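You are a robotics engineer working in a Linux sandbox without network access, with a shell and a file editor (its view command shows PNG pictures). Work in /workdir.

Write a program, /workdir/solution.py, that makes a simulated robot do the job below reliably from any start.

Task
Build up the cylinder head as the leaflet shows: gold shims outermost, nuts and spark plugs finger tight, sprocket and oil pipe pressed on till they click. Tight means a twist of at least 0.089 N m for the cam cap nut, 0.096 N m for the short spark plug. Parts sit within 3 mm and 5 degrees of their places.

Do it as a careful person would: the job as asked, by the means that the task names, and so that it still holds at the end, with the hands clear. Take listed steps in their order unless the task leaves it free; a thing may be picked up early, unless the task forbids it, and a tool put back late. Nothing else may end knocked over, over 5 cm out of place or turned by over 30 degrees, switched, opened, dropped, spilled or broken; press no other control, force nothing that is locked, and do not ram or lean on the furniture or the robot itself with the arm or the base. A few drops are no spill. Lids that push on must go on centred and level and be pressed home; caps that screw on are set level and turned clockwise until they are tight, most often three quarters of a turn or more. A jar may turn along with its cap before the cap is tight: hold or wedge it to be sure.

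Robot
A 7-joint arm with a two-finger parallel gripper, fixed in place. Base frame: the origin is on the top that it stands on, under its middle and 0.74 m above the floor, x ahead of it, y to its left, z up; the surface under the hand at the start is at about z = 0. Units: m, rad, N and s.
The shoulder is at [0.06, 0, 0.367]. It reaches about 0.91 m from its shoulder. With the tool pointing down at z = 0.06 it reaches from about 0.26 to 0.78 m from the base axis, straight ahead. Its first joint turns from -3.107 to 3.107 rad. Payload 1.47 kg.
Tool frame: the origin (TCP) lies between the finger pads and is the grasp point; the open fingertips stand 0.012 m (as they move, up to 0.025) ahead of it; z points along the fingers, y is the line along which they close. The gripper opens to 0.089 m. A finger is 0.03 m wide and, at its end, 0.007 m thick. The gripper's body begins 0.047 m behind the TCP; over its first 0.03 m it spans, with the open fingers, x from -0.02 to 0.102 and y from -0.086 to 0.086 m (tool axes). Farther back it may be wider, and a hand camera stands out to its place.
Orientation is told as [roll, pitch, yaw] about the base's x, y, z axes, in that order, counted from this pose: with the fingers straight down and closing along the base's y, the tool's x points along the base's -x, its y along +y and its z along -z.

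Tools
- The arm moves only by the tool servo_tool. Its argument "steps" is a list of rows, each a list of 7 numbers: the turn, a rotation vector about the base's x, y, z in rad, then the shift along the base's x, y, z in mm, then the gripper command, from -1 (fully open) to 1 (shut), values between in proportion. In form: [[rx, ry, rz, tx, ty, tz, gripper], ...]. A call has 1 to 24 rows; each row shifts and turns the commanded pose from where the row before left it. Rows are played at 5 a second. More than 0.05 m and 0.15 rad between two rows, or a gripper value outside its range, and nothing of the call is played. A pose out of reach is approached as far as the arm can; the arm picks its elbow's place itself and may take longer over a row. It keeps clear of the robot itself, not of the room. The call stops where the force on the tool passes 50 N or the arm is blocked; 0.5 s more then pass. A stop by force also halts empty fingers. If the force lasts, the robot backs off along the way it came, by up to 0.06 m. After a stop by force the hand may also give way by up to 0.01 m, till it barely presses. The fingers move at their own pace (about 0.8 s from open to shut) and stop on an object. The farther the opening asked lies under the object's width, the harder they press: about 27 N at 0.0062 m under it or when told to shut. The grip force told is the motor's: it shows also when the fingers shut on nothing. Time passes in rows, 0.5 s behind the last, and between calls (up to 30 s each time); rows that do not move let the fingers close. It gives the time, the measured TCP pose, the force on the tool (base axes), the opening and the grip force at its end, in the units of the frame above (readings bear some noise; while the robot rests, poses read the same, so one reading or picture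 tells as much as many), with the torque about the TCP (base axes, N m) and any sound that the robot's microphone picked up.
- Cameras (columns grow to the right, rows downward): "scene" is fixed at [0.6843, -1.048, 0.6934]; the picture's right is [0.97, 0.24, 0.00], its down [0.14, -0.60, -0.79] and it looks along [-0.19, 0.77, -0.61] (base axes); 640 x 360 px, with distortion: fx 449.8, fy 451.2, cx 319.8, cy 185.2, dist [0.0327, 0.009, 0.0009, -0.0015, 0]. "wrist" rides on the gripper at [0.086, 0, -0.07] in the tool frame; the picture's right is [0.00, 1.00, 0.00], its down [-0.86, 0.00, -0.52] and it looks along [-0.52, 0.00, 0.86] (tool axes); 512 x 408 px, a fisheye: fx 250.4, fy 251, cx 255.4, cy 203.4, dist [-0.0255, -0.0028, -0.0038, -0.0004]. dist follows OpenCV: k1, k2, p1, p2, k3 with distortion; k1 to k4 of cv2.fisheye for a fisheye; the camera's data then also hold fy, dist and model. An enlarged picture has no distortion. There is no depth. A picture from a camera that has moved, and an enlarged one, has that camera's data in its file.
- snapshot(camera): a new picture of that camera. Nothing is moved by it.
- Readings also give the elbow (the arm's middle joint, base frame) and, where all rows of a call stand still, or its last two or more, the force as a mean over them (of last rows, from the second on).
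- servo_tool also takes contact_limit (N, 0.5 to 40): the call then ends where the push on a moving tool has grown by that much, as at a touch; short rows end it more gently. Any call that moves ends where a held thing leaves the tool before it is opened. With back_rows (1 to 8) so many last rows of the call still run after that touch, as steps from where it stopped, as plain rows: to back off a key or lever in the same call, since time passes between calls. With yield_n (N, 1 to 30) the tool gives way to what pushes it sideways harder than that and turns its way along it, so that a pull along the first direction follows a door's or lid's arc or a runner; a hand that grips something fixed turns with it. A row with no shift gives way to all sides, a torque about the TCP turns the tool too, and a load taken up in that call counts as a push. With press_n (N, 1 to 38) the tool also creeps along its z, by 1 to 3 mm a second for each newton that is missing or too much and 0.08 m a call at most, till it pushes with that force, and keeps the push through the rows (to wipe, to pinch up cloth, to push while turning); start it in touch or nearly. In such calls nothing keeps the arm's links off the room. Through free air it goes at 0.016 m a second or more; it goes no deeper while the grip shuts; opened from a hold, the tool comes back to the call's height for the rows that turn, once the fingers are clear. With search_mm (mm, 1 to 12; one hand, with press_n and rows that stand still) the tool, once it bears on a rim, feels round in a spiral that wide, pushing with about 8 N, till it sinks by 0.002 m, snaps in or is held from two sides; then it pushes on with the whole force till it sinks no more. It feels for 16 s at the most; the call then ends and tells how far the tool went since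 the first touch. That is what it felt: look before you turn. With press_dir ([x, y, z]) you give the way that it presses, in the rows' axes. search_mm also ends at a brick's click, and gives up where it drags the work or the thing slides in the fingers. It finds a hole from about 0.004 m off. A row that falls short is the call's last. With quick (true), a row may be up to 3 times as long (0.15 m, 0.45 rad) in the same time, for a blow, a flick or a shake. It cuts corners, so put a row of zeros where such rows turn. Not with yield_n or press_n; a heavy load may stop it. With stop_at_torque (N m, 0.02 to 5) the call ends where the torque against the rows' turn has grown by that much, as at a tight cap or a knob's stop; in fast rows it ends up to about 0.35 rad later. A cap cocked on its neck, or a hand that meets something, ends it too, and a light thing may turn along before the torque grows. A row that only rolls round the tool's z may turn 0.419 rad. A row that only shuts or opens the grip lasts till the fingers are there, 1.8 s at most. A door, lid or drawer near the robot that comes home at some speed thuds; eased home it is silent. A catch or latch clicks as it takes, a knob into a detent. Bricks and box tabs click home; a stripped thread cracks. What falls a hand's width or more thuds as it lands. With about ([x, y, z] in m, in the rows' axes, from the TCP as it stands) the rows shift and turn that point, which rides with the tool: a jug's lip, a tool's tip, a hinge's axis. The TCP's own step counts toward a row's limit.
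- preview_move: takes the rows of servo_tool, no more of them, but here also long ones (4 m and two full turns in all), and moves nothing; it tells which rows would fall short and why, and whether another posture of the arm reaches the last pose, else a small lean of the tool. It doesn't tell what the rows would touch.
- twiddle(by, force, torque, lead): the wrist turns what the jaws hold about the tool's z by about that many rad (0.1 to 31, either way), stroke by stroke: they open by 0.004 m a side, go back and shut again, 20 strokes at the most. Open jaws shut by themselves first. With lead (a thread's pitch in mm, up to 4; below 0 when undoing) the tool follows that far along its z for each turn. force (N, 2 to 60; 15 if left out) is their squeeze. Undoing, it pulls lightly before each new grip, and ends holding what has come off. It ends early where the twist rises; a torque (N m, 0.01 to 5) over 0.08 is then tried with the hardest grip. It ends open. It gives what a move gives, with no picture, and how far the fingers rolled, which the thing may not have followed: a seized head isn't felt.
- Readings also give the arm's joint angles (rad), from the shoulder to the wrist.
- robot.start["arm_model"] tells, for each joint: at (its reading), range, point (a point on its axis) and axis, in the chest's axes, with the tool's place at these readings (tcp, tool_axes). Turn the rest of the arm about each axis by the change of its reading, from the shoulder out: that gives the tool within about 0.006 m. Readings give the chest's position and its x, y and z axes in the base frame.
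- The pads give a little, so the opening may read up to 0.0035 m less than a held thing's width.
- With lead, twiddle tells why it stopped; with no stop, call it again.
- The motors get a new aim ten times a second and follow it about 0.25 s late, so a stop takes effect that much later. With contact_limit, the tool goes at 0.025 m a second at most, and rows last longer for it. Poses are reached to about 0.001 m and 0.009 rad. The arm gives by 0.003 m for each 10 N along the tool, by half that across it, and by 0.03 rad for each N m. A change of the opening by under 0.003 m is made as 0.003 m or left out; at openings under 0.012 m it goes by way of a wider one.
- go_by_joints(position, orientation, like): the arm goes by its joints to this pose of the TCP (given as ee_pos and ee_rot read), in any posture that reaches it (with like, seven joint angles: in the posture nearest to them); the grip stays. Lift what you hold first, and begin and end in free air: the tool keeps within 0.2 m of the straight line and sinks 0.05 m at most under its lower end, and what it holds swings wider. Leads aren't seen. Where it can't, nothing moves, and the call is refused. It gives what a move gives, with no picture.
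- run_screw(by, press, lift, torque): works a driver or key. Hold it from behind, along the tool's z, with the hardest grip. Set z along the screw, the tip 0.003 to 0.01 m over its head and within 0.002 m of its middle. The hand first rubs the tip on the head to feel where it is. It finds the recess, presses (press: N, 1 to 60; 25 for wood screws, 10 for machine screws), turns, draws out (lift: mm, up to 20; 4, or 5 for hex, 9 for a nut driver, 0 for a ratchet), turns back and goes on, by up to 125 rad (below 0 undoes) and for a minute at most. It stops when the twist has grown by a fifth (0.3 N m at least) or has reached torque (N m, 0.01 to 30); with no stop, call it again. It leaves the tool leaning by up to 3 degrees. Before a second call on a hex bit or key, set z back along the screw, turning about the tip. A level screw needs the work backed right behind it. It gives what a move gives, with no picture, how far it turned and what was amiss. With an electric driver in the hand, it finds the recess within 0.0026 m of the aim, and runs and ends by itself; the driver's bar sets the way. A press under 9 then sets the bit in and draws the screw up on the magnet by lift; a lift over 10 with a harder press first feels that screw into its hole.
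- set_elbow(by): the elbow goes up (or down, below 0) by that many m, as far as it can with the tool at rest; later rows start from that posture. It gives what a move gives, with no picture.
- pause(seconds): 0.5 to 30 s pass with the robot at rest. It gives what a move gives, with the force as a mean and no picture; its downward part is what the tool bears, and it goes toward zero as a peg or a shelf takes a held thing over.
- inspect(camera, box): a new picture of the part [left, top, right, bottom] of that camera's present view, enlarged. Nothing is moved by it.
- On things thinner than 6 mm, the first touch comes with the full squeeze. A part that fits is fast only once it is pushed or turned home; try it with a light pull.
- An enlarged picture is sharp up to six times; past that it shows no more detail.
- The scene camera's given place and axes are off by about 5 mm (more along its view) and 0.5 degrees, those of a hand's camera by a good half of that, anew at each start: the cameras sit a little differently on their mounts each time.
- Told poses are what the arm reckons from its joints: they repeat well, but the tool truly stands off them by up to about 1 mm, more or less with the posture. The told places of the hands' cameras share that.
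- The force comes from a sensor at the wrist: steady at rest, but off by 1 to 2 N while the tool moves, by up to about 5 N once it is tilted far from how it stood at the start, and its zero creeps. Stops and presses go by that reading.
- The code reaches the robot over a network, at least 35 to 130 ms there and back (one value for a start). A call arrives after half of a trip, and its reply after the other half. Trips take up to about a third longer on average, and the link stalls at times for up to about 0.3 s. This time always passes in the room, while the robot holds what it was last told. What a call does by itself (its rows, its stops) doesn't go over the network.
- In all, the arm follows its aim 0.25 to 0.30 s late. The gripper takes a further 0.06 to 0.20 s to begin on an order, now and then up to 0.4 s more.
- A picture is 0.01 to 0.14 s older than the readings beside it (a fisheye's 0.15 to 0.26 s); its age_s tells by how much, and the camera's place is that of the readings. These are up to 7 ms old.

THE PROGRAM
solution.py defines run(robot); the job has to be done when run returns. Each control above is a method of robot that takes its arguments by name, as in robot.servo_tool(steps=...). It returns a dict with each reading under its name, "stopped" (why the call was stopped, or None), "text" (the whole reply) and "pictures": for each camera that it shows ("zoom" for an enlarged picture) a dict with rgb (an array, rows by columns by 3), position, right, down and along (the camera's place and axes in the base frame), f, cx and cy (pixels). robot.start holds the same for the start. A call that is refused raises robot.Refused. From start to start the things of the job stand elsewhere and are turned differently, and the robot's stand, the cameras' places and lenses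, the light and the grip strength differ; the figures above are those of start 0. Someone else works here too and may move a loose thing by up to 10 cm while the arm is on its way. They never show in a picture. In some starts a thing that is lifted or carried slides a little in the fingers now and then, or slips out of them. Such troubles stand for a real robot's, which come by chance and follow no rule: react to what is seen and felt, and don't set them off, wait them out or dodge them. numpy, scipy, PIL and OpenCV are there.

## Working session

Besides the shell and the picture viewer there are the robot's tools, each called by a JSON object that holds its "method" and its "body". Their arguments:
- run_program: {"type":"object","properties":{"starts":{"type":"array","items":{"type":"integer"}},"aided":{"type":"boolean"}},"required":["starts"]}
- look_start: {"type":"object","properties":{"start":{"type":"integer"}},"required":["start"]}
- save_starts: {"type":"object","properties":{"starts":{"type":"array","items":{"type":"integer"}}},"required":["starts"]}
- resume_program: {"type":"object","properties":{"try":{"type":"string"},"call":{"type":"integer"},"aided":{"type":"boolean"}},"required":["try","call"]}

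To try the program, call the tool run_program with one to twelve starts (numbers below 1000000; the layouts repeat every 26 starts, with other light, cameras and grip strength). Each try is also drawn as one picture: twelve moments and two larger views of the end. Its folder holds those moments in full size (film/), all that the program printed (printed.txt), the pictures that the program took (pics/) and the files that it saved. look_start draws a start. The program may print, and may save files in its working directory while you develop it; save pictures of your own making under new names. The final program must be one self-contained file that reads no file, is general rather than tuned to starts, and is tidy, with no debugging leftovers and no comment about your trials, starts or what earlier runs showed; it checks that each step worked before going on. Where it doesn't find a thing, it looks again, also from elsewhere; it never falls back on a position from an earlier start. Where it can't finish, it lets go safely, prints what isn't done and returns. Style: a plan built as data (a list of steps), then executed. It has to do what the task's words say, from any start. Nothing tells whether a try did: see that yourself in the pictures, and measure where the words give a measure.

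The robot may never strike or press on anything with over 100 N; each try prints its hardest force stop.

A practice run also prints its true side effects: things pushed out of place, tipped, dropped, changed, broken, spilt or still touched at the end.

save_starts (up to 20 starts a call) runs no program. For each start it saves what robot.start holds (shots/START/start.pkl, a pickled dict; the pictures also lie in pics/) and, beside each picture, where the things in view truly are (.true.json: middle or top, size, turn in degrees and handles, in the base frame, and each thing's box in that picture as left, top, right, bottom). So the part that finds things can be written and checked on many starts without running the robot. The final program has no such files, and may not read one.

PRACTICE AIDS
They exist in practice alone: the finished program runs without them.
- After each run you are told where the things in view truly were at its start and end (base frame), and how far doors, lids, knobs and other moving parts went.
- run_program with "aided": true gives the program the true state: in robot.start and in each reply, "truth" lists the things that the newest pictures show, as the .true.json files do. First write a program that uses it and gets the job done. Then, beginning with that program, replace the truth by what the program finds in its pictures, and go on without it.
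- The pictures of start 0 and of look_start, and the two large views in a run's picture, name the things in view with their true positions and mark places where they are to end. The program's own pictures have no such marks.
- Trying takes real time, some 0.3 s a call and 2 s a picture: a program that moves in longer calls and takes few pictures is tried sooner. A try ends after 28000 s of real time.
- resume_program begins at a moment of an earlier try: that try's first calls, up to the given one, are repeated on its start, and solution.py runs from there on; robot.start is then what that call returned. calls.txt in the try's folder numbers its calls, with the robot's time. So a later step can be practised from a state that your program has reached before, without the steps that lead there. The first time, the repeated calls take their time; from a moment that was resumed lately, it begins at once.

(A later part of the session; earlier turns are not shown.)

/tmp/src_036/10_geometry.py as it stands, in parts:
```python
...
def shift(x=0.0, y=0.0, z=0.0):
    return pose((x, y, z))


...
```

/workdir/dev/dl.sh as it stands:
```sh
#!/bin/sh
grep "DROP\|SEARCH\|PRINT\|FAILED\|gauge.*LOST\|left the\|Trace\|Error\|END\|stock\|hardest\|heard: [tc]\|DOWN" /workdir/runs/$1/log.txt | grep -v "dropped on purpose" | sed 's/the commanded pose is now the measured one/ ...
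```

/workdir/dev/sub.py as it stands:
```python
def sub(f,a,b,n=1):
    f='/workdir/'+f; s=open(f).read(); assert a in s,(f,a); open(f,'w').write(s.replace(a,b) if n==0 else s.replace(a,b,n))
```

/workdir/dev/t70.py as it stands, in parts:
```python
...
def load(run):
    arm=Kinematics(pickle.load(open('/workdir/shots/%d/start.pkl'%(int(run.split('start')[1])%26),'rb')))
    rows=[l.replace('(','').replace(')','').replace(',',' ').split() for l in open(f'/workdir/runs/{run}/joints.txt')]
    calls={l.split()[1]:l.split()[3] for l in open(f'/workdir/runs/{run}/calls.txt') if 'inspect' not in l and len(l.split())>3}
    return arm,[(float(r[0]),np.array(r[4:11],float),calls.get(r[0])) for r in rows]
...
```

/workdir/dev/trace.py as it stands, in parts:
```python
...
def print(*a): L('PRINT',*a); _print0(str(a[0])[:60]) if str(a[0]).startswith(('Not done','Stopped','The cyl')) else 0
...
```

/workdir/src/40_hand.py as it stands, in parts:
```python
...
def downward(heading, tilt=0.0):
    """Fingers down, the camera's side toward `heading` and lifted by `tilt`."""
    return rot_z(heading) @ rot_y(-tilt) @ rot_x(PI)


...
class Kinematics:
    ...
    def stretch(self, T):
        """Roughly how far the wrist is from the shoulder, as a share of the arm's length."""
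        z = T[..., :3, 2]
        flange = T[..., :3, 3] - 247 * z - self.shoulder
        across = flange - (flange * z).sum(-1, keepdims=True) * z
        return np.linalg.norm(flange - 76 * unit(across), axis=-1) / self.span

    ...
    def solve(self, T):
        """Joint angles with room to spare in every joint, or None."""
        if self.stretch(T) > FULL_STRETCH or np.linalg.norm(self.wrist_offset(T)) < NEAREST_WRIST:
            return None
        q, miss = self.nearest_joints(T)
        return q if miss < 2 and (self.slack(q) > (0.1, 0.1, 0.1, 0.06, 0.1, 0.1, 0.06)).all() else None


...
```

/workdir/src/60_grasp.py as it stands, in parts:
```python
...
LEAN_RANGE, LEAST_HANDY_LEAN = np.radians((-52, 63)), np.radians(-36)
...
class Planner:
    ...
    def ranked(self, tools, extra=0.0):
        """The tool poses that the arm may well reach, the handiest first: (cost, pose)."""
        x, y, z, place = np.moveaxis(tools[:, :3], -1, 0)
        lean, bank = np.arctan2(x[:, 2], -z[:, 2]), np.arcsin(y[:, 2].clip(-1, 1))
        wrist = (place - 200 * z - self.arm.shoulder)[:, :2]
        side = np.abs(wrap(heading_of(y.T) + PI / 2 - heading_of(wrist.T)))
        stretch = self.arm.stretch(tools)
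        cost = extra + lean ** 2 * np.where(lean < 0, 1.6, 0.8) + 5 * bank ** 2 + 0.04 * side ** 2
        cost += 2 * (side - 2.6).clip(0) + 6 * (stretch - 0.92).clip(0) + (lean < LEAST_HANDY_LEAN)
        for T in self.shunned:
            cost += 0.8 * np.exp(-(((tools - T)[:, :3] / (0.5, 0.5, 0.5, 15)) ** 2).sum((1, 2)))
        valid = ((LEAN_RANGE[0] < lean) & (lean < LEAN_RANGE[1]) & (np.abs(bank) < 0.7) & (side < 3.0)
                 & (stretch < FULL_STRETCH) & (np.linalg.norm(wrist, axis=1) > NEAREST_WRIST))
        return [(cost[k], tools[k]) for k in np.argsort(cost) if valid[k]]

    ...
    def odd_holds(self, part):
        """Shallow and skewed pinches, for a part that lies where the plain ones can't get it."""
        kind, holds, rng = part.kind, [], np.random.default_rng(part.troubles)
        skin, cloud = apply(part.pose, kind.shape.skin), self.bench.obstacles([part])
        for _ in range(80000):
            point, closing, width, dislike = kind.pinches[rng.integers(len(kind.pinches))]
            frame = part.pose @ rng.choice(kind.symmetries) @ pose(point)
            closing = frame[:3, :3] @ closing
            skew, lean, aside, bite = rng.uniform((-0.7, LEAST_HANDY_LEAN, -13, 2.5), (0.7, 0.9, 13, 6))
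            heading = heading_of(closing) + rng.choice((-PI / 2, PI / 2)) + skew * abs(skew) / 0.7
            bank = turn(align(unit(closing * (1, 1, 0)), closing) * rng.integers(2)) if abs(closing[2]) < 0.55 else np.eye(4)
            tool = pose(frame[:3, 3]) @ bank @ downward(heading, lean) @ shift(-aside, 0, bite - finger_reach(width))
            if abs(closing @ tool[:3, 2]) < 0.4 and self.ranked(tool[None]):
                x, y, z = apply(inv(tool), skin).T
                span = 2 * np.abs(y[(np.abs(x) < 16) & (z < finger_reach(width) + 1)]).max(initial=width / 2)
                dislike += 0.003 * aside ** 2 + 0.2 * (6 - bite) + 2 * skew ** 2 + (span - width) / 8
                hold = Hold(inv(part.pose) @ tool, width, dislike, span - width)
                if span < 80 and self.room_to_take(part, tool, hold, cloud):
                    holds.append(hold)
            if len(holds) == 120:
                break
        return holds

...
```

```bash
cd /workdir/dev; sed -i 's/for _ in range(80000):/for _ in range(50000):/' ../src/60_grasp.py; python3 - <<'E'
from lib import *
import pickle
arm=Kinematics(pickle.load(open('/workdir/shots/13/start.pkl','rb')))
print(arm.span)
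for z in (33,130):
 for r in (260,280,300,330,360,400,450):
  out=[]
  for side,lean in ((0,0),(1.57,0),(2.8,0),(0,0.35),(0,-0.35),(0,1.0),(2.8,1.0)):
    T=shift(60+r,0,z)@downward(side,lean); q=arm.solve(T)
    out.append('%.2f:'%arm.stretch(T)+('  none    ' if q is None else '%.2f/%5.2f'%(q[3],q[5])))
  print(z,r,' '.join(out))
E
```

```text
648.9084429040088
33 260 0.31:2.92/-0.10 0.31:2.92/-0.10 0.31:2.92/-0.10 0.25:  none     0.44:2.65/ 0.47 0.25:  none     0.68:  none    
33 280 0.34:2.86/-0.06 0.34:2.86/-0.06 0.34:2.86/-0.06 0.27:3.01/-0.81 0.47:2.58/ 0.51 0.27:  none     0.71:  none    
33 300 0.37:2.80/-0.01 0.37:2.80/-0.01 0.37:2.80/-0.01 0.30:2.96/-0.74 0.50:2.51/ 0.55 0.29:  none     0.74:  none    
33 330 0.41:2.70/ 0.05 0.41:2.70/ 0.05 0.41:2.70/ 0.05 0.33:2.88/-0.64 0.54:2.41/ 0.61 0.33:  none     0.78:  none    
33 360 0.46:2.60/ 0.11 0.46:2.60/ 0.11 0.46:2.60/ 0.11 0.37:2.80/-0.55 0.59:2.30/ 0.66 0.36:  none     0.83:  none    
33 400 0.52:2.47/ 0.19 0.52:2.47/ 0.19 0.52:2.47/ 0.19 0.42:2.68/-0.45 0.65:2.14/ 0.74 0.42:  none     0.88:  none    
33 450 0.59:2.28/ 0.29 0.59:2.28/ 0.29 0.59:2.28/ 0.29 0.49:2.52/-0.33 0.72:1.93/ 0.85 0.48:2.48/-1.47 0.96:0.98/ 1.84
130 260 0.28:2.99/ 0.39 0.28:2.99/ 0.39 0.28:2.99/ 0.39 0.17:  none     0.42:2.68/ 0.81 0.16:  none     0.65:  none    
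130 280 0.31:2.92/ 0.39 0.31:2.92/ 0.39 0.31:2.92/ 0.39 0.20:  none     0.45:2.61/ 0.83 0.18:  none     0.68:  none    
130 300 0.35:2.85/ 0.39 0.35:2.85/ 0.39 0.35:2.85/ 0.39 0.23:  none     0.48:2.54/ 0.84 0.21:  none     0.71:  none    
130 330 0.39:2.75/ 0.41 0.39:2.75/ 0.41 0.39:2.75/ 0.41 0.27:3.01/-0.19 0.53:2.44/ 0.87 0.26:  none     0.75:  none    
130 360 0.44:2.65/ 0.43 0.44:2.65/ 0.43 0.44:2.65/ 0.43 0.32:2.91/-0.16 0.58:2.32/ 0.91 0.30:  none     0.80:  none    
130 400 0.50:2.51/ 0.47 0.50:2.51/ 0.47 0.50:2.51/ 0.47 0.38:2.78/-0.12 0.64:2.17/ 0.97 0.35:2.85/-1.49 0.86:1.47/ 1.77
130 450 0.58:2.32/ 0.53 0.58:2.32/ 0.53 0.58:2.32/ 0.53 0.46:2.61/-0.05 0.71:1.96/ 1.05 0.40:2.73/-1.32 0.94:1.12/ 1.93
```

```bash
cd /workdir/dev; python3 - <<'E'
from sub import sub
sub('src/60_grasp.py',"cost += 2 * (side - 2.6).clip(0) + 6 * (stretch - 0.92).clip(0) + (lean < LEAST_HANDY_LEAN)","cost += 2 * (side - 2.6).clip(0) + 6 * (np.abs(stretch - 0.67) - 0.25).clip(0) + (lean < LEAST_HANDY_LEAN)")
E
cd ..; cat dev/quick.py; ./build.sh dev/devlog.py dev/quick.py dev/trace.py
```

```text
QUICK=True
2467 solution.py
```

{"method": "run_program", "body": {"starts": [30,31,35,49,39,37,51,41], "aided": true}}

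```text
start 30: the program ran to its end; ended at 848 s after 548 calls; force stops 0; side effects: none; picture: runs/039_start30/film.png
truly, at the start (base frame, m): bucket tappet middle [0.651, 0.262, 0.012], turned 166.0 degrees; gold valve shim middle [0.535, 0.025, 0.025], turned 90.0 degrees; bucket tappet middle [0.352, 0.223, 0.027], turned -157.0 degrees; blue valve shim middle [0.535, 0.072, 0.025], turned 90.0 degrees; bucket tappet middle [0.417, 0.361, 0.027], turned -21.0 degrees; blue valve shim middle [0.535, 0.166, 0.025], turned 90.0 degrees; bucket tappet middle [0.413, 0.248, 0.027], turned -91.0 degrees; gold valve shim middle [0.535, 0.119, 0.025], turned 90.0 degrees; twin camshaft middle [0.377, 0.349, 0.075], turned -124.0 degrees; cam bearing cap middle [0.33, 0.004, 0.02], turned -123.0 degrees; cam bearing cap middle [0.395, 0.157, 0.025], turned -4.0 degrees; thrust spacer middle [0.505, 0.555, 0.035], turned -180.0 degrees; cam cap nut middle [0.504, 0.067, 0.022], turned 168.0 degrees; cam cap nut middle [0.475, 0.072, 0.022], turned 90.0 degrees; cam cap nut middle [0.354, 0.142, 0.022], turned 24.0 degrees; cam cap nut middle [0.351, 0.11, 0.022], turned -85.0 degrees
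truly, at the end (base frame, m): bucket tappet middle [0.508, 0.308, 0.075], turned -121.0 degrees; gold valve shim middle [0.509, 0.252, 0.088], turned 180.0 degrees; bucket tappet middle [0.508, 0.252, 0.075], turned -88.0 degrees; blue valve shim middle [0.508, 0.352, 0.088], turned 135.0 degrees; bucket tappet middle [0.508, 0.352, 0.075], turned 14.0 degrees; twin camshaft middle [0.508, 0.348, 0.103], turned 0.0 degrees; cam bearing cap middle [0.508, 0.38, 0.113], turned -90.0 degrees; cam bearing cap middle [0.508, 0.28, 0.113], turned 90.0 degrees; thrust spacer middle [0.508, 0.438, 0.102], turned 0.0 degrees; cam cap nut middle [0.531, 0.38, 0.132], turned 69.0 degrees; cam cap nut middle [0.485, 0.38, 0.132], turned 9.0 degrees; cam cap nut middle [0.485, 0.28, 0.132], turned -126.0 degrees; cam cap nut middle [0.531, 0.28, 0.132], turned 114.0 degrees; cam sprocket middle [0.508, 0.451, 0.103], turned -179.0 degrees; copper oil pipe middle [0.473, 0.33, 0.095], turned 90.0 degrees; short spark plug middle [0.572, 0.28, 0.09], turned 54.0 degrees
The cylinder head is built up.

start 31: the program ran to its end; ended at 985 s after 614 calls; force stops 0; side effects: none; picture: runs/039_start31/film.png
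truly, at the start (base frame, m): bucket tappet middle [0.648, 0.379, 0.012], turned -176.0 degrees; gold valve shim middle [0.535, 0.075, 0.025], turned 90.0 degrees; bucket tappet middle [0.347, 0.14, 0.027], turned 165.0 degrees; blue valve shim middle [0.535, 0.122, 0.025], turned 90.0 degrees; bucket tappet middle [0.417, 0.417, 0.027], turned -116.0 degrees; blue valve shim middle [0.535, 0.216, 0.025], turned 90.0 degrees; bucket tappet middle [0.65, 0.119, 0.012], turned -20.0 degrees; gold valve shim middle [0.535, 0.169, 0.025], turned 90.0 degrees; twin camshaft middle [0.377, 0.399, 0.075], turned -115.0 degrees; cam bearing cap middle [0.311, 0.291, 0.009], turned -123.0 degrees; cam bearing cap middle [0.364, 0.068, 0.025], turned -37.0 degrees; thrust spacer middle [0.505, 0.605, 0.035], turned -180.0 degrees; cam cap nut middle [0.44, 0.029, 0.007], turned -59.0 degrees; cam cap nut middle [0.42, 0.073, 0.022], turned -39.0 degrees; cam cap nut middle [0.394, 0.221, 0.022], turned 53.0 degrees; cam cap nut middle [0.48, 0.51, 0.022], turned -51.0 degrees
truly, at the end (base frame, m): bucket tappet middle [0.508, 0.302, 0.075], turned 110.0 degrees; gold valve shim middle [0.508, 0.302, 0.088], turned 163.0 degrees; bucket tappet middle [0.508, 0.402, 0.075], turned 47.0 degrees; blue valve shim middle [0.508, 0.357, 0.088], turned 163.0 degrees; bucket tappet middle [0.508, 0.358, 0.075], turned -24.0 degrees; twin camshaft middle [0.508, 0.398, 0.103], turned 0.0 degrees; cam bearing cap middle [0.508, 0.43, 0.113], turned 90.0 degrees; cam bearing cap middle [0.508, 0.33, 0.113], turned 90.0 degrees; thrust spacer middle [0.509, 0.488, 0.102], turned 180.0 degrees; cam cap nut middle [0.531, 0.43, 0.132], turned 129.0 degrees; cam cap nut middle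 [0.531, 0.33, 0.132], turned -126.0 degrees; cam cap nut middle [0.485, 0.33, 0.132], turned -51.0 degrees; cam cap nut middle [0.485, 0.43, 0.132], turned 129.0 degrees; cam sprocket middle [0.509, 0.501, 0.103], turned -1.0 degrees; copper oil pipe middle [0.473, 0.38, 0.095], turned 90.0 degrees; short spark plug middle [0.572, 0.43, 0.09], turned 85.0 degrees
The cylinder head is built up.

start 35: the program ran to its end; ended at 845 s after 542 calls; force stops 0; side effects: none; picture: runs/039_start35/film.png
truly, at the start (base frame, m): bucket tappet middle [0.522, -0.008, 0.027], turned -104.0 degrees; gold valve shim middle [0.435, 0.025, 0.025], turned 90.0 degrees; bucket tappet middle [0.238, 0.228, 0.027], turned -92.0 degrees; blue valve shim middle [0.435, 0.072, 0.025], turned 90.0 degrees; bucket tappet middle [0.552, 0.205, 0.012], turned -158.0 degrees; blue valve shim middle [0.435, 0.166, 0.025], turned 90.0 degrees; bucket tappet middle [0.348, 0.2, 0.027], turned -173.0 degrees; gold valve shim middle [0.435, 0.119, 0.025], turned 90.0 degrees; twin camshaft middle [0.277, 0.349, 0.075], turned -85.0 degrees; cam bearing cap middle [0.269, 0.09, 0.025], turned -89.0 degrees; cam bearing cap middle [0.566, 0.083, 0.009], turned -170.0 degrees; thrust spacer middle [0.405, 0.555, 0.035], turned -180.0 degrees; cam cap nut middle [0.338, 0.016, 0.022], turned 146.0 degrees; cam cap nut middle [0.381, -0.029, 0.007], turned -112.0 degrees; cam cap nut middle [0.519, 0.139, 0.022], turned 95.0 degrees; cam cap nut middle [0.482, 0.149, 0.022], turned -120.0 degrees
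truly, at the end (base frame, m): bucket tappet middle [0.408, 0.352, 0.075], turned -16.0 degrees; gold valve shim middle [0.408, 0.253, 0.088], turned 180.0 degrees; bucket tappet middle [0.408, 0.308, 0.075], turned -63.0 degrees; blue valve shim middle [0.409, 0.308, 0.088], turned 163.0 degrees; bucket tappet middle [0.408, 0.252, 0.075], turned -69.0 degrees; blue valve shim middle [0.408, 0.353, 0.088], turned 135.0 degrees; bucket tappet middle [0.408, 0.408, 0.075], turned -101.0 degrees; twin camshaft middle [0.408, 0.348, 0.103], turned 0.0 degrees; cam bearing cap middle [0.408, 0.28, 0.113], turned -90.0 degrees; cam bearing cap middle [0.408, 0.38, 0.113], turned -90.0 degrees; thrust spacer middle [0.408, 0.439, 0.102], turned -1.0 degrees; cam cap nut middle [0.431, 0.28, 0.132], turned 54.0 degrees; cam cap nut middle [0.385, 0.38, 0.132], turned -111.0 degrees; cam cap nut middle [0.385, 0.28, 0.132], turned 9.0 degrees; cam cap nut middle [0.431, 0.38, 0.132], turned 129.0 degrees; cam sprocket middle [0.408, 0.451, 0.103], turned 0.0 degrees
The cylinder head is built up.

start 49: the program ran to its end; ended at 961 s after 624 calls; force stops 0; side effects: none; picture: runs/039_start49/film.png
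truly, at the start (base frame, m): bucket tappet middle [0.489, -0.061, 0.027], turned -135.0 degrees; gold valve shim middle [0.396, -0.219, 0.025], turned 45.0 degrees; bucket tappet middle [0.517, -0.221, 0.027], turned 131.0 degrees; blue valve shim middle [0.429, -0.186, 0.025], turned 45.0 degrees; bucket tappet middle [0.668, -0.072, 0.027], turned 134.0 degrees; blue valve shim middle [0.496, -0.12, 0.025], turned 45.0 degrees; bucket tappet middle [0.618, -0.179, 0.013], turned -135.0 degrees; gold valve shim middle [0.462, -0.153, 0.025], turned 45.0 degrees; twin camshaft middle [0.513, 0.121, 0.075], turned -102.0 degrees; cam bearing cap middle [0.385, 0.036, 0.025], turned -90.0 degrees; cam bearing cap middle [0.242, -0.084, 0.02], turned -167.0 degrees; thrust spacer middle [0.75, 0.177, 0.035], turned 135.0 degrees; cam cap nut middle [0.367, -0.152, 0.022], turned 133.0 degrees; cam cap nut middle [0.296, -0.202, 0.007], turned -27.0 degrees; cam cap nut middle [0.422, 0.087, 0.022], turned -2.0 degrees; cam cap nut middle [0.383, -0.061, 0.022], turned 63.0 degrees
truly, at the end (base frame, m): bucket tappet middle [0.537, -0.04, 0.075], turned 44.0 degrees; gold valve shim middle [0.538, -0.04, 0.088], turned 118.0 degrees; bucket tappet middle [0.577, 0.0, 0.075], turned -158.0 degrees; blue valve shim middle [0.577, 0.0, 0.088], turned 119.0 degrees; bucket tappet middle [0.608, 0.031, 0.075], turned -38.0 degrees; twin camshaft middle [0.605, 0.028, 0.103], turned -45.0 degrees; cam bearing cap middle [0.557, -0.02, 0.113], turned -135.0 degrees; cam bearing cap middle [0.628, 0.051, 0.113], turned -135.0 degrees; thrust spacer middle [0.669, 0.092, 0.102], turned 136.0 degrees; cam cap nut middle [0.573, -0.036, 0.132], turned -36.0 degrees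; cam cap nut middle [0.541, -0.004, 0.132], turned -36.0 degrees; cam cap nut middle [0.644, 0.034, 0.132], turned -156.0 degrees; cam cap nut middle [0.611, 0.067, 0.132], turned -36.0 degrees; cam sprocket middle [0.678, 0.101, 0.103], turned -45.0 degrees; copper oil pipe middle [0.568, 0.04, 0.095], turned 45.0 degrees; short spark plug middle [0.602, -0.065, 0.09], turned 9.0 degrees
The cylinder head is built up.

start 39: the program ran to its end; ended at 1060 s after 680 calls; force stops 0; side effects: none; picture: runs/039_start39/film.png
truly, at the start (base frame, m): bucket tappet middle [0.559, -0.609, 0.013], turned -94.0 degrees; gold valve shim middle [0.435, -0.625, 0.025], turned 90.0 degrees; bucket tappet middle [0.553, -0.355, 0.012], turned 44.0 degrees; blue valve shim middle [0.435, -0.578, 0.025], turned 90.0 degrees; bucket tappet middle [0.562, -0.25, 0.013], turned -90.0 degrees; blue valve shim middle [0.435, -0.484, 0.025], turned 90.0 degrees; bucket tappet middle [0.324, -0.416, 0.027], turned -35.0 degrees; gold valve shim middle [0.435, -0.531, 0.025], turned 90.0 degrees; twin camshaft middle [0.277, -0.301, 0.075], turned -59.0 degrees; cam bearing cap middle [0.552, -0.541, 0.009], turned 102.0 degrees; cam bearing cap middle [0.252, -0.512, 0.025], turned 172.0 degrees; thrust spacer middle [0.405, -0.095, 0.035], turned -180.0 degrees; cam cap nut middle [0.375, -0.625, 0.022], turned 90.0 degrees; cam cap nut middle [0.388, -0.676, 0.007], turned 54.0 degrees; cam cap nut middle [0.398, -0.511, 0.022], turned 99.0 degrees; cam cap nut middle [0.532, -0.479, 0.022], turned 103.0 degrees
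truly, at the end (base frame, m): bucket tappet middle [0.408, -0.242, 0.075], turned -164.0 degrees; gold valve shim middle [0.409, -0.398, 0.088], turned 77.0 degrees; bucket tappet middle [0.409, -0.398, 0.075], turned -24.0 degrees; bucket tappet middle [0.408, -0.298, 0.075], turned 157.0 degrees; bucket tappet middle [0.409, -0.342, 0.075], turned -111.0 degrees; twin camshaft middle [0.409, -0.302, 0.103], turned 0.0 degrees; cam bearing cap middle [0.408, -0.27, 0.113], turned -90.0 degrees; cam bearing cap middle [0.409, -0.37, 0.113], turned -90.0 degrees; thrust spacer middle [0.408, -0.212, 0.102], turned 0.0 degrees; cam cap nut middle [0.432, -0.37, 0.132], turned -21.0 degrees; cam cap nut middle [0.385, -0.27, 0.132], turned -21.0 degrees; cam cap nut middle [0.386, -0.37, 0.132], turned -21.0 degrees; cam cap nut middle [0.431, -0.27, 0.132], turned -6.0 degrees; cam sprocket middle [0.408, -0.199, 0.103], turned -177.0 degrees; copper oil pipe middle [0.374, -0.32, 0.095], turned 90.0 degrees; short spark plug middle [0.472, -0.27, 0.09], turned -155.0 degrees
The cylinder head is built up.

start 37: the program ran to its end; ended at 977 s after 620 calls; force stops 0; side effects: none; picture: runs/039_start37/film.png
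truly, at the start (base frame, m): bucket tappet middle [0.439, 0.107, 0.027], turned 96.0 degrees; gold valve shim middle [0.485, 0.025, 0.025], turned 90.0 degrees; bucket tappet middle [0.602, 0.027, 0.012], turned -46.0 degrees; blue valve shim middle [0.485, 0.072, 0.025], turned 90.0 degrees; bucket tappet middle [0.254, 0.064, 0.013], turned 94.0 degrees; blue valve shim middle [0.485, 0.166, 0.025], turned 90.0 degrees; bucket tappet middle [0.255, 0.262, 0.013], turned -88.0 degrees; gold valve shim middle [0.485, 0.119, 0.025], turned 90.0 degrees; twin camshaft middle [0.327, 0.349, 0.075], turned -69.0 degrees; cam bearing cap middle [0.323, -0.01, 0.02], turned 36.0 degrees; cam bearing cap middle [0.575, 0.147, 0.025], turned 3.0 degrees; thrust spacer middle [0.455, 0.555, 0.035], turned -180.0 degrees; cam cap nut middle [0.445, 0.029, 0.022], turned 64.0 degrees; cam cap nut middle [0.425, 0.072, 0.022], turned 90.0 degrees; cam cap nut middle [0.276, 0.308, 0.007], turned -5.0 degrees; cam cap nut middle [0.3, 0.388, 0.022], turned 81.0 degrees
truly, at the end (base frame, m): bucket tappet middle [0.458, 0.308, 0.075], turned 167.0 degrees; gold valve shim middle [0.457, 0.252, 0.088], turned 180.0 degrees; bucket tappet middle [0.458, 0.252, 0.075], turned 45.0 degrees; blue valve shim middle [0.458, 0.308, 0.088], turned 164.0 degrees; bucket tappet middle [0.458, 0.352, 0.075], turned 2.0 degrees; twin camshaft middle [0.458, 0.348, 0.103], turned -180.0 degrees; cam bearing cap middle [0.458, 0.38, 0.113], turned 91.0 degrees; cam bearing cap middle [0.459, 0.28, 0.113], turned 90.0 degrees; thrust spacer middle [0.458, 0.439, 0.102], turned -180.0 degrees; cam cap nut middle [0.435, 0.28, 0.132], turned -66.0 degrees; cam cap nut middle [0.481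, 0.28, 0.132], turned -6.0 degrees; cam cap nut middle [0.481, 0.38, 0.132], turned -112.0 degrees; cam cap nut middle [0.435, 0.38, 0.132], turned -171.0 degrees; cam sprocket middle [0.458, 0.451, 0.103], turned -179.0 degrees; copper oil pipe middle [0.423, 0.33, 0.095], turned 91.0 degrees; short spark plug middle [0.522, 0.38, 0.09], turned 66.0 degrees
The cylinder head is built up.

start 51: the program ran to its end; ended at 1052 s after 669 calls; force stops 0; side effects: none; picture: runs/039_start51/film.png
truly, at the start (base frame, m): bucket tappet middle [0.554, 0.293, 0.012], turned 10.0 degrees; gold valve shim middle [0.435, 0.025, 0.025], turned 90.0 degrees; bucket tappet middle [0.518, 0.112, 0.027], turned -24.0 degrees; blue valve shim middle [0.435, 0.072, 0.025], turned 90.0 degrees; bucket tappet middle [0.286, 0.166, 0.027], turned -18.0 degrees; blue valve shim middle [0.435, 0.166, 0.025], turned 90.0 degrees; bucket tappet middle [0.311, 0.285, 0.027], turned 60.0 degrees; gold valve shim middle [0.435, 0.119, 0.025], turned 90.0 degrees; twin camshaft middle [0.277, 0.349, 0.075], turned -180.0 degrees; cam bearing cap middle [0.245, 0.228, 0.025], turned 178.0 degrees; cam bearing cap middle [0.559, 0.214, 0.01], turned 151.0 degrees; thrust spacer middle [0.405, 0.555, 0.035], turned 180.0 degrees; cam cap nut middle [0.32, 0.023, 0.022], turned 136.0 degrees; cam cap nut middle [0.395, -0.026, 0.007], turned -8.0 degrees; cam cap nut middle [0.314, 0.397, 0.022], turned -103.0 degrees; cam cap nut middle [0.219, 0.402, 0.007], turned -8.0 degrees
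truly, at the end (base frame, m): bucket tappet middle [0.408, 0.352, 0.075], turned 99.0 degrees; gold valve shim middle [0.408, 0.252, 0.088], turned 180.0 degrees; bucket tappet middle [0.408, 0.408, 0.075], turned 35.0 degrees; blue valve shim middle [0.408, 0.308, 0.088], turned 162.0 degrees; bucket tappet middle [0.408, 0.252, 0.075], turned 28.0 degrees; blue valve shim middle [0.409, 0.353, 0.088], turned 136.0 degrees; bucket tappet middle [0.408, 0.308, 0.075], turned 119.0 degrees; twin camshaft middle [0.408, 0.348, 0.103], turned -179.0 degrees; cam bearing cap middle [0.408, 0.28, 0.113], turned -90.0 degrees; cam bearing cap middle [0.408, 0.38, 0.113], turned 90.0 degrees; thrust spacer middle [0.408, 0.438, 0.102], turned 0.0 degrees; cam cap nut middle [0.431, 0.28, 0.132], turned 54.0 degrees; cam cap nut middle [0.385, 0.28, 0.132], turned -171.0 degrees; cam cap nut middle [0.431, 0.38, 0.132], turned 9.0 degrees; cam cap nut middle [0.385, 0.38, 0.132], turned 174.0 degrees; cam sprocket middle [0.408, 0.451, 0.103], turned 0.0 degrees
The cylinder head is built up.

start 41: the program ran to its end; ended at 1204 s after 737 calls; force stops 1, the hardest at 50 N; side effects: none; picture: runs/039_start41/film.png
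truly, at the start (base frame, m): bucket tappet middle [0.568, 0.154, 0.013], turned 88.0 degrees; gold valve shim middle [0.435, 0.125, 0.025], turned 90.0 degrees; bucket tappet middle [0.566, 0.348, 0.014], turned 90.0 degrees; blue valve shim middle [0.435, 0.172, 0.025], turned 90.0 degrees; bucket tappet middle [0.499, 0.127, 0.027], turned -146.0 degrees; blue valve shim middle [0.435, 0.266, 0.025], turned 90.0 degrees; bucket tappet middle [0.304, 0.323, 0.027], turned 77.0 degrees; gold valve shim middle [0.435, 0.219, 0.025], turned 90.0 degrees; twin camshaft middle [0.277, 0.449, 0.075], turned -42.0 degrees; cam bearing cap middle [0.531, 0.255, 0.025], turned -176.0 degrees; cam bearing cap middle [0.479, 0.257, 0.025], turned 177.0 degrees; thrust spacer middle [0.405, 0.655, 0.035], turned -180.0 degrees; cam cap nut middle [0.313, 0.075, 0.007], turned -104.0 degrees; cam cap nut middle [0.379, 0.068, 0.007], turned -31.0 degrees; cam cap nut middle [0.425, 0.094, 0.022], turned -96.0 degrees; cam cap nut middle [0.493, 0.191, 0.022], turned 166.0 degrees
truly, at the end (base frame, m): bucket tappet middle [0.408, 0.452, 0.075], turned 179.0 degrees; gold valve shim middle [0.408, 0.352, 0.088], turned 135.0 degrees; bucket tappet middle [0.408, 0.508, 0.075], turned -61.0 degrees; bucket tappet middle [0.408, 0.352, 0.075], turned -69.0 degrees; bucket tappet middle [0.408, 0.408, 0.075], turned -174.0 degrees; twin camshaft middle [0.408, 0.448, 0.103], turned 0.0 degrees; cam bearing cap middle [0.407, 0.48, 0.113], turned -90.0 degrees; cam bearing cap middle [0.408, 0.38, 0.113], turned -90.0 degrees; thrust spacer middle [0.408, 0.539, 0.102], turned 0.0 degrees; cam cap nut middle [0.385, 0.48, 0.132], turned 84.0 degrees; cam cap nut middle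 [0.431, 0.48, 0.132], turned -126.0 degrees; cam cap nut middle [0.385, 0.38, 0.132], turned -171.0 degrees; cam cap nut middle [0.431, 0.38, 0.132], turned 69.0 degrees; cam sprocket middle [0.408, 0.551, 0.103], turned 0.0 degrees; copper oil pipe middle [0.373, 0.43, 0.095], turned 90.0 degrees; short spark plug middle [0.438, 0.003, 0.037], turned 80.0 degrees
Stopped: no plug was found.
Not done: plug at (50, -64)
```

```bash
cd /workdir; dev/dl.sh 039_start41 220; grep -n "ASIDE plug\|PLAN plug" runs/039_start41/log.txt | cut -c1-200; grep -n "force\|50 N" runs/039_start41/log.txt | head
```

```text
  35.2 stock cap(-174,-123,24 z1.0) cap(-172,-71,24 z1.0) tapp(-302,-92,27 z1.0) tapp(-107,103,26 z1.0) plug(107,-131,18 z0.4) nut(-362,28,6 z1.0) nut(-335,-17,21 z1.0) nut(-356,93,6 z1.0) nut(-238,-85,21 z1.0) plug(225,
 134.8 PLAN tappet at (22, 0) (-277.0,-161.2,13.5)z0.00 DOWN c2.4 w27 -19/0 o37 > 50/0 o37 at (-302.6,-75.5,49.5) 10s
 170.2 PLAN tappet at (22, 0) (-83.5,-158.8,13.3)z0.00 DOWN c2.6 w27 -9/0 o37 > 60/0 o37 at (-431.3,-37.0,31.9) 14s
 482.4 PLAN nut at (-50, 23) (-356.4,94.0,6.6)z1.00 DOWN c2.2 w13 0/0 o21 > 0/0 o23 at (-420.0,-34.0,28.0) 3s
 556.1 PRINT nut at (50, -23): it has slid in the fingers
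 732.6 PLAN plug at (-50, -64) (106.8,-131.6,16.8)z0.35 DOWN c2.2 w12 19/1 o22 > 29/0 o22 at (-439.3,-28.9,40.5) 14s
 778.5 PLAN plug at (-50, -64) (224.8,130.3,26.6)z0.02 DOWN c2.3 w20 1/0 o30 > 0/0 o30 at (-160.9,127.9,48.0) 15s
 804.3 PRINT plug at (-50, -64): the fingers did not get it
 811.5 PLAN plug at (-50, -64) (224.3,128.3,26.3)z0.02 DOWN c2.7 w13 1/0 o23 > 0/0 o23 at (-180.2,116.9,45.0) 16s
 926.9    said ['stopped in row 4: the held thing left the tool; '] at (-116.9,135.3,215.6) F (-0.1,-0.2,-0.3) w0.0
 926.9 PRINT plug at (50, -64): it slipped out of the fingers
 935.7 stock plug(-189,127,29 z0.2) shims ['g', 'b', 'g', 'b'] 3s
 944.4 PLAN plug at (50, -64) (-189.5,127.1,24.1)z-0.00 DOWN c1.4 w12 -9/0 o22 > -10/0 o22 at (-432.8,-27.3,32.7) 21s
 996.9 stock  shims ['g', 'b', 'g', 'b'] 1s
1019.0 stock plug(261,288,17 z0.3) shims ['g', 'b', 'g', 'b'] 18s
1053.3 stock  shims ['g', 'b', 'g', 'b'] 2s
1067.3 SEARCH plug False (0.0,-0.0,36.2)z1.00 pics 205 0.01/0.51(-11.2,-0.6,107.3) 0.01/0.50(-13.1,-1.2,105.4) 0.01/0.43(96.6,1.0,100.4)  39s
1109.9 stock plug(251,272,13 z-0.3) shims ['g', 'b', 'g', 'b'] 18s
1148.6 stock  shims ['g', 'b', 'g', 'b'] 1s
1169.2 stock plug(-443,-40,13 z-0.3) shims ['g', 'b', 'g', 'b'] 18s
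1201.2 stock  shims ['g', 'b', 'g', 'b'] 2s
1201.2 PRINT Stopped: no plug was found.
1203.6 PRINT Not done: plug at (50, -64)
1203.6 END real 2468s
205: 732.6 PLAN plug at (-50, -64) (106.8,-131.6,16.8)z0.35 DOWN c2.2 w12 19/1 o22 > 29/0 o22 at (-439.3,-28.9,40.5) 14s
213: 778.5 ASIDE plug at (-50, -64) (224.8,130.3,26.6)z0.02 c2.3 w20 1/0 to (-160.9,127.9,48.0)
214: 778.5 PLAN plug at (-50, -64) (224.8,130.3,26.6)z0.02 DOWN c2.3 w20 1/0 o30 > 0/0 o30 at (-160.9,127.9,48.0) 15s
218: 811.5 ASIDE plug at (-50, -64) (224.3,128.3,26.3)z0.02 c2.7 w13 1/0 to (-180.2,116.9,45.0)
219: 811.5 PLAN plug at (-50, -64) (224.3,128.3,26.3)z0.02 DOWN c2.7 w13 1/0 o23 > 0/0 o23 at (-180.2,116.9,45.0) 16s
225: 854.9 PLAN plug at (-50, -64) (-431.1,-34.1,10.6)z0.00 seat c2.1 w10 -29/0 o20 > 59/0 o20 at (-71.2,-64.0,119.7) 1s
233: 884.8 PLAN plug at (-50, -64) (-49.9,-64.3,89.1)z1.00 seat c0.7 w10 0/0 o20 > 0/0 o20 at (-50.0,-64.0,132.4) 2s
242: 913.4 PLAN plug at (50, -64) (-142.2,127.5,25.0)z0.00 seat c2.3 w10 -29/0 o18 > 59/0 o20 at (35.0,-79.0,119.7) 1s
251: 944.4 PLAN plug at (50, -64) (-189.5,127.1,24.1)z-0.00 DOWN c1.4 w12 -9/0 o22 > -10/0 o22 at (-432.8,-27.3,32.7) 21s
254: 976.7    said ['stopped in row 1: the force on the tool passed its limit at 50 N (the readings are from after the stop); the commanded pose is now the measured one'] at (-431.8,-27.9,67.3) F (-0.0,0.4,2.2) w10.9
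```

```bash
cd /workdir; sed -n 205,270p runs/039_start41/log.txt | cut -c1-230; awk '$1>940 && $1<1000' runs/039_start41/joints.txt | cut -c1-100; ls runs/039_start41/ov | sed -n 150,190p | tr '\n' ' '
```

```text
 732.6 PLAN plug at (-50, -64) (106.8,-131.6,16.8)z0.35 DOWN c2.2 w12 19/1 o22 > 29/0 o22 at (-439.3,-28.9,40.5) 14s
 753.1    said ['out of reach, approached as far as the arm can: row 1'] at (105.4,-124.5,91.7) F (-0.1,-0.0,-0.7) w22.0
 754.1   route [12, 1] 0.74 0.96 0.10 1.09 -0.04 1.06 -0.83 pred 1.06 1.08 -0.22 1.18 -0.16 0.73 1.13 is 1.10 1.09 -0.29 1.18 -0.07 0.73 1.08 room 46
 754.1   track True 0.78 len331 moved (-0.3,0.9,0.0) 
 758.4   grip w11.2 0.77 dhand(1.1,0.6,0.4) (-0.1,-0.0,0.3) 
 767.9    said ['stopped in row 7: TOUCH'] at (-440.2,-28.1,39.0) F (-0.2,0.1,-0.3) w11.2
 769.9   set down 0.73/0.77/0.71/0.52/0.77/0.74/0.50/0.53
 778.5 examine plug True (224.8,130.3,26.6)z0.02 moved (0.6,-0.5,1.6) ev 140 143 150 143 147 104 es 129/0.69 135/0.71 140/0.71 131/0.70 133/0.70 97/0.62 
 778.5 ASIDE plug at (-50, -64) (224.8,130.3,26.6)z0.02 c2.3 w20 1/0 to (-160.9,127.9,48.0)
 778.5 PLAN plug at (-50, -64) (224.8,130.3,26.6)z0.02 DOWN c2.3 w20 1/0 o30 > 0/0 o30 at (-160.9,127.9,48.0) 15s
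 797.3   track True 0.67 len341 moved (0.1,-0.1,-0.0) 
 804.3 PRINT plug at (-50, -64): the fingers did not get it
 811.5 examine plug True (224.3,128.3,26.3)z0.02 moved (1.8,-0.6,-0.3) ev 127 123 126 89 114 80 es 144/0.72 142/0.72 145/0.72 126/0.67 143/0.73 98/0.62 
 811.5 ASIDE plug at (-50, -64) (224.3,128.3,26.3)z0.02 c2.7 w13 1/0 to (-180.2,116.9,45.0)
 811.5 PLAN plug at (-50, -64) (224.3,128.3,26.3)z0.02 DOWN c2.7 w13 1/0 o23 > 0/0 o23 at (-180.2,116.9,45.0) 16s
 830.5   track True 0.62 len344 moved (-0.0,-0.4,-0.0) 
 835.0   grip w12.9 0.71 dhand(-0.0,0.3,0.1) (0.1,0.0,-0.4) 
 843.1    said ['stopped in row 7: TOUCH'] at (-181.0,116.9,42.7) F (0.0,0.0,-0.2) w12.9
 845.9   set down 0.67/0.71/0.73/0.66/0.64/0.73/0.41/0.72
 854.9 examine plug True (-431.1,-34.1,10.6)z0.00 moved (-1.6,-3.1,0.2) ev 173 174 172 175 130 154 es 133/0.70 133/0.70 134/0.70 135/0.70 76/0.57 131/0.70 
 854.9 PLAN plug at (-50, -64) (-431.1,-34.1,10.6)z0.00 seat c2.1 w10 -29/0 o20 > 59/0 o20 at (-71.2,-64.0,119.7) 1s
 864.9   track True 0.75 len312 moved (0.2,1.4,-0.0) 
 869.3   grip w10.9 0.74 dhand(0.9,0.9,-0.4) (-0.0,0.1,-0.2) 
 878.5   seat 0.68/0.75 slid (1.6,0.1,1.4) dhand(-0.0,-0.0,0.0) (0.0,0.0,0.0) head 0.88 (-0.7,-0.5,0.0) off (0.5,0.2,25.7) 
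 879.9   seat 0.65/0.69 slid (1.6,0.1,1.6) dhand(-0.0,0.0,0.0) (0.0,0.0,0.0) head 0.86 (-0.8,-0.0,0.0) off (-0.6,-0.5,14.8) 
 882.8    said ['stopped in row 4: TOUCH'] at (-71.6,-63.8,116.8) F (-0.3,-0.3,-0.3) w10.9
 882.8   push True gap 6.8 aside 0.4 F (-0.3,-0.3,-0.3)
 884.8   gauge views 1 best 0.67 head 0.92 gap 4.2 aside 0.3 
 884.8 PLAN plug at (-50, -64) (-49.9,-64.3,89.1)z1.00 seat c0.7 w10 0/0 o20 > 0/0 o20 at (-50.0,-64.0,132.4) 2s
 890.1   track True 0.67 len264 moved (-1.0,0.1,0.0) 
 894.5   grip w10.9 0.64 dhand(-0.4,0.6,-0.0) (-0.1,0.1,-0.1) 
 895.8    said ['stopped in row 1: TOUCH'] at (-50.7,-63.9,127.7) F (-0.2,-0.2,0.3) w10.9
 895.8   push True gap 4.2 aside 1.4 F (-0.2,-0.2,0.3)
 897.1    said ['stopped in row 4: TOUCH'] at (-50.7,-63.9,127.7) F (-0.1,-0.0,0.2) w10.9
 904.7    said ['fingers rolled: 2.199', 'strokes: 2'] at (-49.8,-64.7,127.3) F (0.0,-0.3,-0.4) w17.5
 905.7   gauge views 1 best 0.68 head 0.91 gap 5.3 aside 0.1 
 913.4 examine plug True (-142.2,127.5,25.0)z0.00 moved (0.1,-0.7,-0.4) ev 112 110 117 115 83 105 es 121/0.68 117/0.67 122/0.69 126/0.69 92/0.61 126/0.70 
 913.4 PLAN plug at (50, -64) (-142.2,127.5,25.0)z0.00 seat c2.3 w10 -29/0 o18 > 59/0 o20 at (35.0,-79.0,119.7) 1s
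 919.9   track True 0.75 len282 moved (-0.4,-0.2,-0.0) 
 924.2   grip w10.9 0.74 dhand(0.2,0.6,-0.1) (-0.1,0.0,-0.2) 
 926.9    said ['stopped in row 4: the held thing left the tool; the commanded pose is now the measured one'] at (-116.9,135.3,215.6) F (-0.1,-0.2,-0.3) w0.0
 926.9   route [19] 1.33 0.45 -0.19 2.21 -0.30 0.92 -0.45 pred 0.49 1.07 0.04 1.20 0.97 1.42 -2.28 is 1.33 0.17 -0.17 2.18 -0.31 1.23 -0.51 room 50
 926.9 PRINT plug at (50, -64): it slipped out of the fingers
 935.7   verify  dropped 0
 935.7 stock plug(-189,127,29 z0.2) shims ['g', 'b', 'g', 'b'] 3s
 944.4 examine plug True (-189.5,127.1,24.1)z-0.00 moved (0.3,-0.5,-5.0) ev 73 132 137 139 83 99 es 22/0.45 126/0.69 120/0.67 138/0.71 34/0.48 73/0.57 
 944.4 PLAN plug at (50, -64) (-189.5,127.1,24.1)z-0.00 DOWN c1.4 w12 -9/0 o22 > -10/0 o22 at (-432.8,-27.3,32.7) 21s
 966.1   track True 0.72 len315 moved (-0.2,-0.5,0.0) 
 970.6   grip w11.9 0.68 dhand(-0.2,0.8,0.0) (-0.1,-0.0,-0.1) 
 976.7    said ['stopped in row 1: the force on the tool passed its limit at 50 N (the readings are from after the stop); the commanded pose is now the measured one'] at (-431.8,-27.9,67.3) F (-0.0,0.4,2.2) w10.9
 977.8    said ['stopped in row 2: TOUCH'] at (-431.7,-28.3,67.4) F (-0.2,-0.3,0.7) w10.9
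 980.0   set down 0.14/0.16/0.15/0.09/0.20/0.19/0.21/0.13
 986.6 examine plug False (-426.3,-35.0,10.4)z0.00 moved (0.0,0.0,0.0) ev -198 -50 -63 -59 -51 -54 es -138/0.08 -99/0.16 -111/0.14 -128/0.11 -118/0.13 -119/0.12 
 995.9    said ['out of reach, approached as far as the arm can: row 1'] at (-461.8,13.8,281.4) F (-0.1,-0.4,-0.2) w22.0
 996.9   route [10, 1] 0.58 -0.55 -0.33 2.70 -0.49 0.89 1.27 pred 0.04 -0.55 -0.26 2.72 0.08 0.80 -0.96 is -0.09 -0.54 -0.13 2.72 0.18 0.81 -1.03 room 50
 996.9   verify  dropped 0
 996.9 stock  shims ['g', 'b', 'g', 'b'] 1s
1019.0   verify  dropped 0
1019.0 stock plug(261,288,17 z0.3) shims ['g', 'b', 'g', 'b'] 18s
1046.2 examine plug False (261.6,288.6,17.3)z0.28 moved (0.0,0.0,0.0) ev 0 0 0 0 0 0 es -0/0.29 0/0.00 -16/0.01 -10/0.00 -3/0.00 0/0.00 
1053.3   verify  dropped 0
1053.3 stock  shims ['g', 'b', 'g', 'b'] 2s
1067.3 SEARCH plug False (0.0,-0.0,36.2)z1.00 pics 205 0.01/0.51(-11.2,-0.6,107.3) 0.01/0.50(-13.1,-1.2,105.4) 0.01/0.43(96.6,1.0,100.4)  39s
1109.9   verify  dropped 0
1109.9 stock plug(251,272,13 z-0.3) shims ['g', 'b', 'g', 'b'] 18s
1109.9   unwind 2.86 -0.55 -1.88 1.87 -0.79 1.30 2.21
941.1 (285.3,242.7,178.0) 1.47 -0.07 -0.74 2.56 0.15 0.83 0.59 [0.0971, 0.0141, 0.6619]
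944.4 (282.0,204.4,173.5) 1.46 -0.40 -0.84 2.84 -0.46 0.59 -0.58 [0.09, -0.087, 0.65]
963.7 (282.1,204.5,173.5) 1.47 -0.40 -0.84 2.84 -0.46 0.60 -0.58 [0.0899, -0.0859, 0.6498]
964.7 (282.1,204.5,173.4) 1.47 -0.40 -0.84 2.84 -0.46 0.59 -0.58 [0.0899, -0.0859, 0.6498]
966.1 (280.7,233.1,85.2) 1.68 0.27 -0.75 2.66 0.20 0.44 -0.83 [0.083, 0.1181, 0.639]
967.0 (280.7,233.1,85.1) 1.69 0.27 -0.75 2.65 0.20 0.45 -0.81 [0.082, 0.1191, 0.639]
969.4 (280.0,232.5,44.8) 1.54 0.43 -0.56 2.62 0.41 0.34 -0.96 [0.092, 0.1612, 0.615]
970.6 (279.8,232.5,44.7) 1.54 0.43 -0.55 2.62 0.41 0.34 -0.96 [0.092, 0.1612, 0.615]
971.9 (280.6,233.0,94.6) 1.74 0.23 -0.81 2.66 0.14 0.47 -0.78 [0.081, 0.108, 0.644]
974.5 (437.6,0.3,80.1) 0.95 0.50 -0.82 2.45 0.51 0.54 -1.08 [0.1901, 0.117, 0.6078]
975.5 (434.3,-0.9,72.5) 0.93 0.51 -0.79 2.46 0.54 0.52 -1.09 [0.195, 0.119, 0.605]
976.7 (434.8,-1.1,67.3) 0.92 0.53 -0.78 2.44 0.56 0.52 -1.10 [0.199, 0.122, 0.6]
977.8 (435.2,-1.0,67.4) 0.92 0.53 -0.78 2.44 0.56 0.52 -1.10 [0.199, 0.122, 0.6]
979.0 (435.1,-1.0,67.3) 0.92 0.53 -0.78 2.44 0.56 0.52 -1.10 [0.199, 0.122, 0.6]
980.0 (435.4,-1.0,106.6) 1.05 0.41 -0.94 2.47 0.41 0.60 -1.01 [0.17, 0.106, 0.623]
983.3 (446.5,0.3,159.0) 1.13 0.46 -1.23 2.33 0.71 1.01 0.18 [0.1671, 0.1101, 0.622]
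986.6 (416.1,-23.8,154.4) 1.22 -0.16 -1.34 2.68 -0.25 0.48 -0.72 [0.096, -0.0499, 0.6578]
991.4 (391.7,46.5,281.8) 0.58 -0.55 -0.33 2.70 -0.49 0.89 1.27 [-0.024, -0.075, 0.6431]
994.2 (393.1,-31.2,281.4) 0.77 -0.86 -0.92 2.69 -0.64 0.95 -0.24 [-0.0571, -0.1701, 0.5821]
995.9 (393.1,-31.1,281.4) -0.12 -0.54 -0.07 2.73 0.19 0.80 -0.88 [-0.0461, 0.009, 0.6451]
996.9 (391.3,-39.3,281.5) -0.09 -0.54 -0.13 2.72 0.18 0.81 -1.03 [-0.0451, 0.003, 0.6461]
153_examine.jpg 154_examine.jpg 155_track.jpg 156_grip.jpg 157_down.jpg 158_examine.jpg 159_examine.jpg 160_track.jpg 161_examine.jpg 162_examine.jpg 163_track.jpg 164_grip.jpg 165_down.jpg 166_examine.jpg 167_examine.jpg 168_track.jpg 169_grip.jpg 170_seat.jpg 171_seat.jpg 172_gauge.jpg 173_track.jpg 174_grip.jpg 175_gauge.jpg 176_examine.jpg 177_examine.jpg 178_track.jpg 179_grip.jpg 180_stock.jpg 181_stock.jpg 182_examine.jpg 183_examine.jpg 184_track.jpg 185_grip.jpg 186_down.jpg 187_examine.jpg 188_examine.jpg 189_stock.jpg 190_stock.jpg 191_stock.jpg 192_stock.jpg 193_stock.jpg 
```

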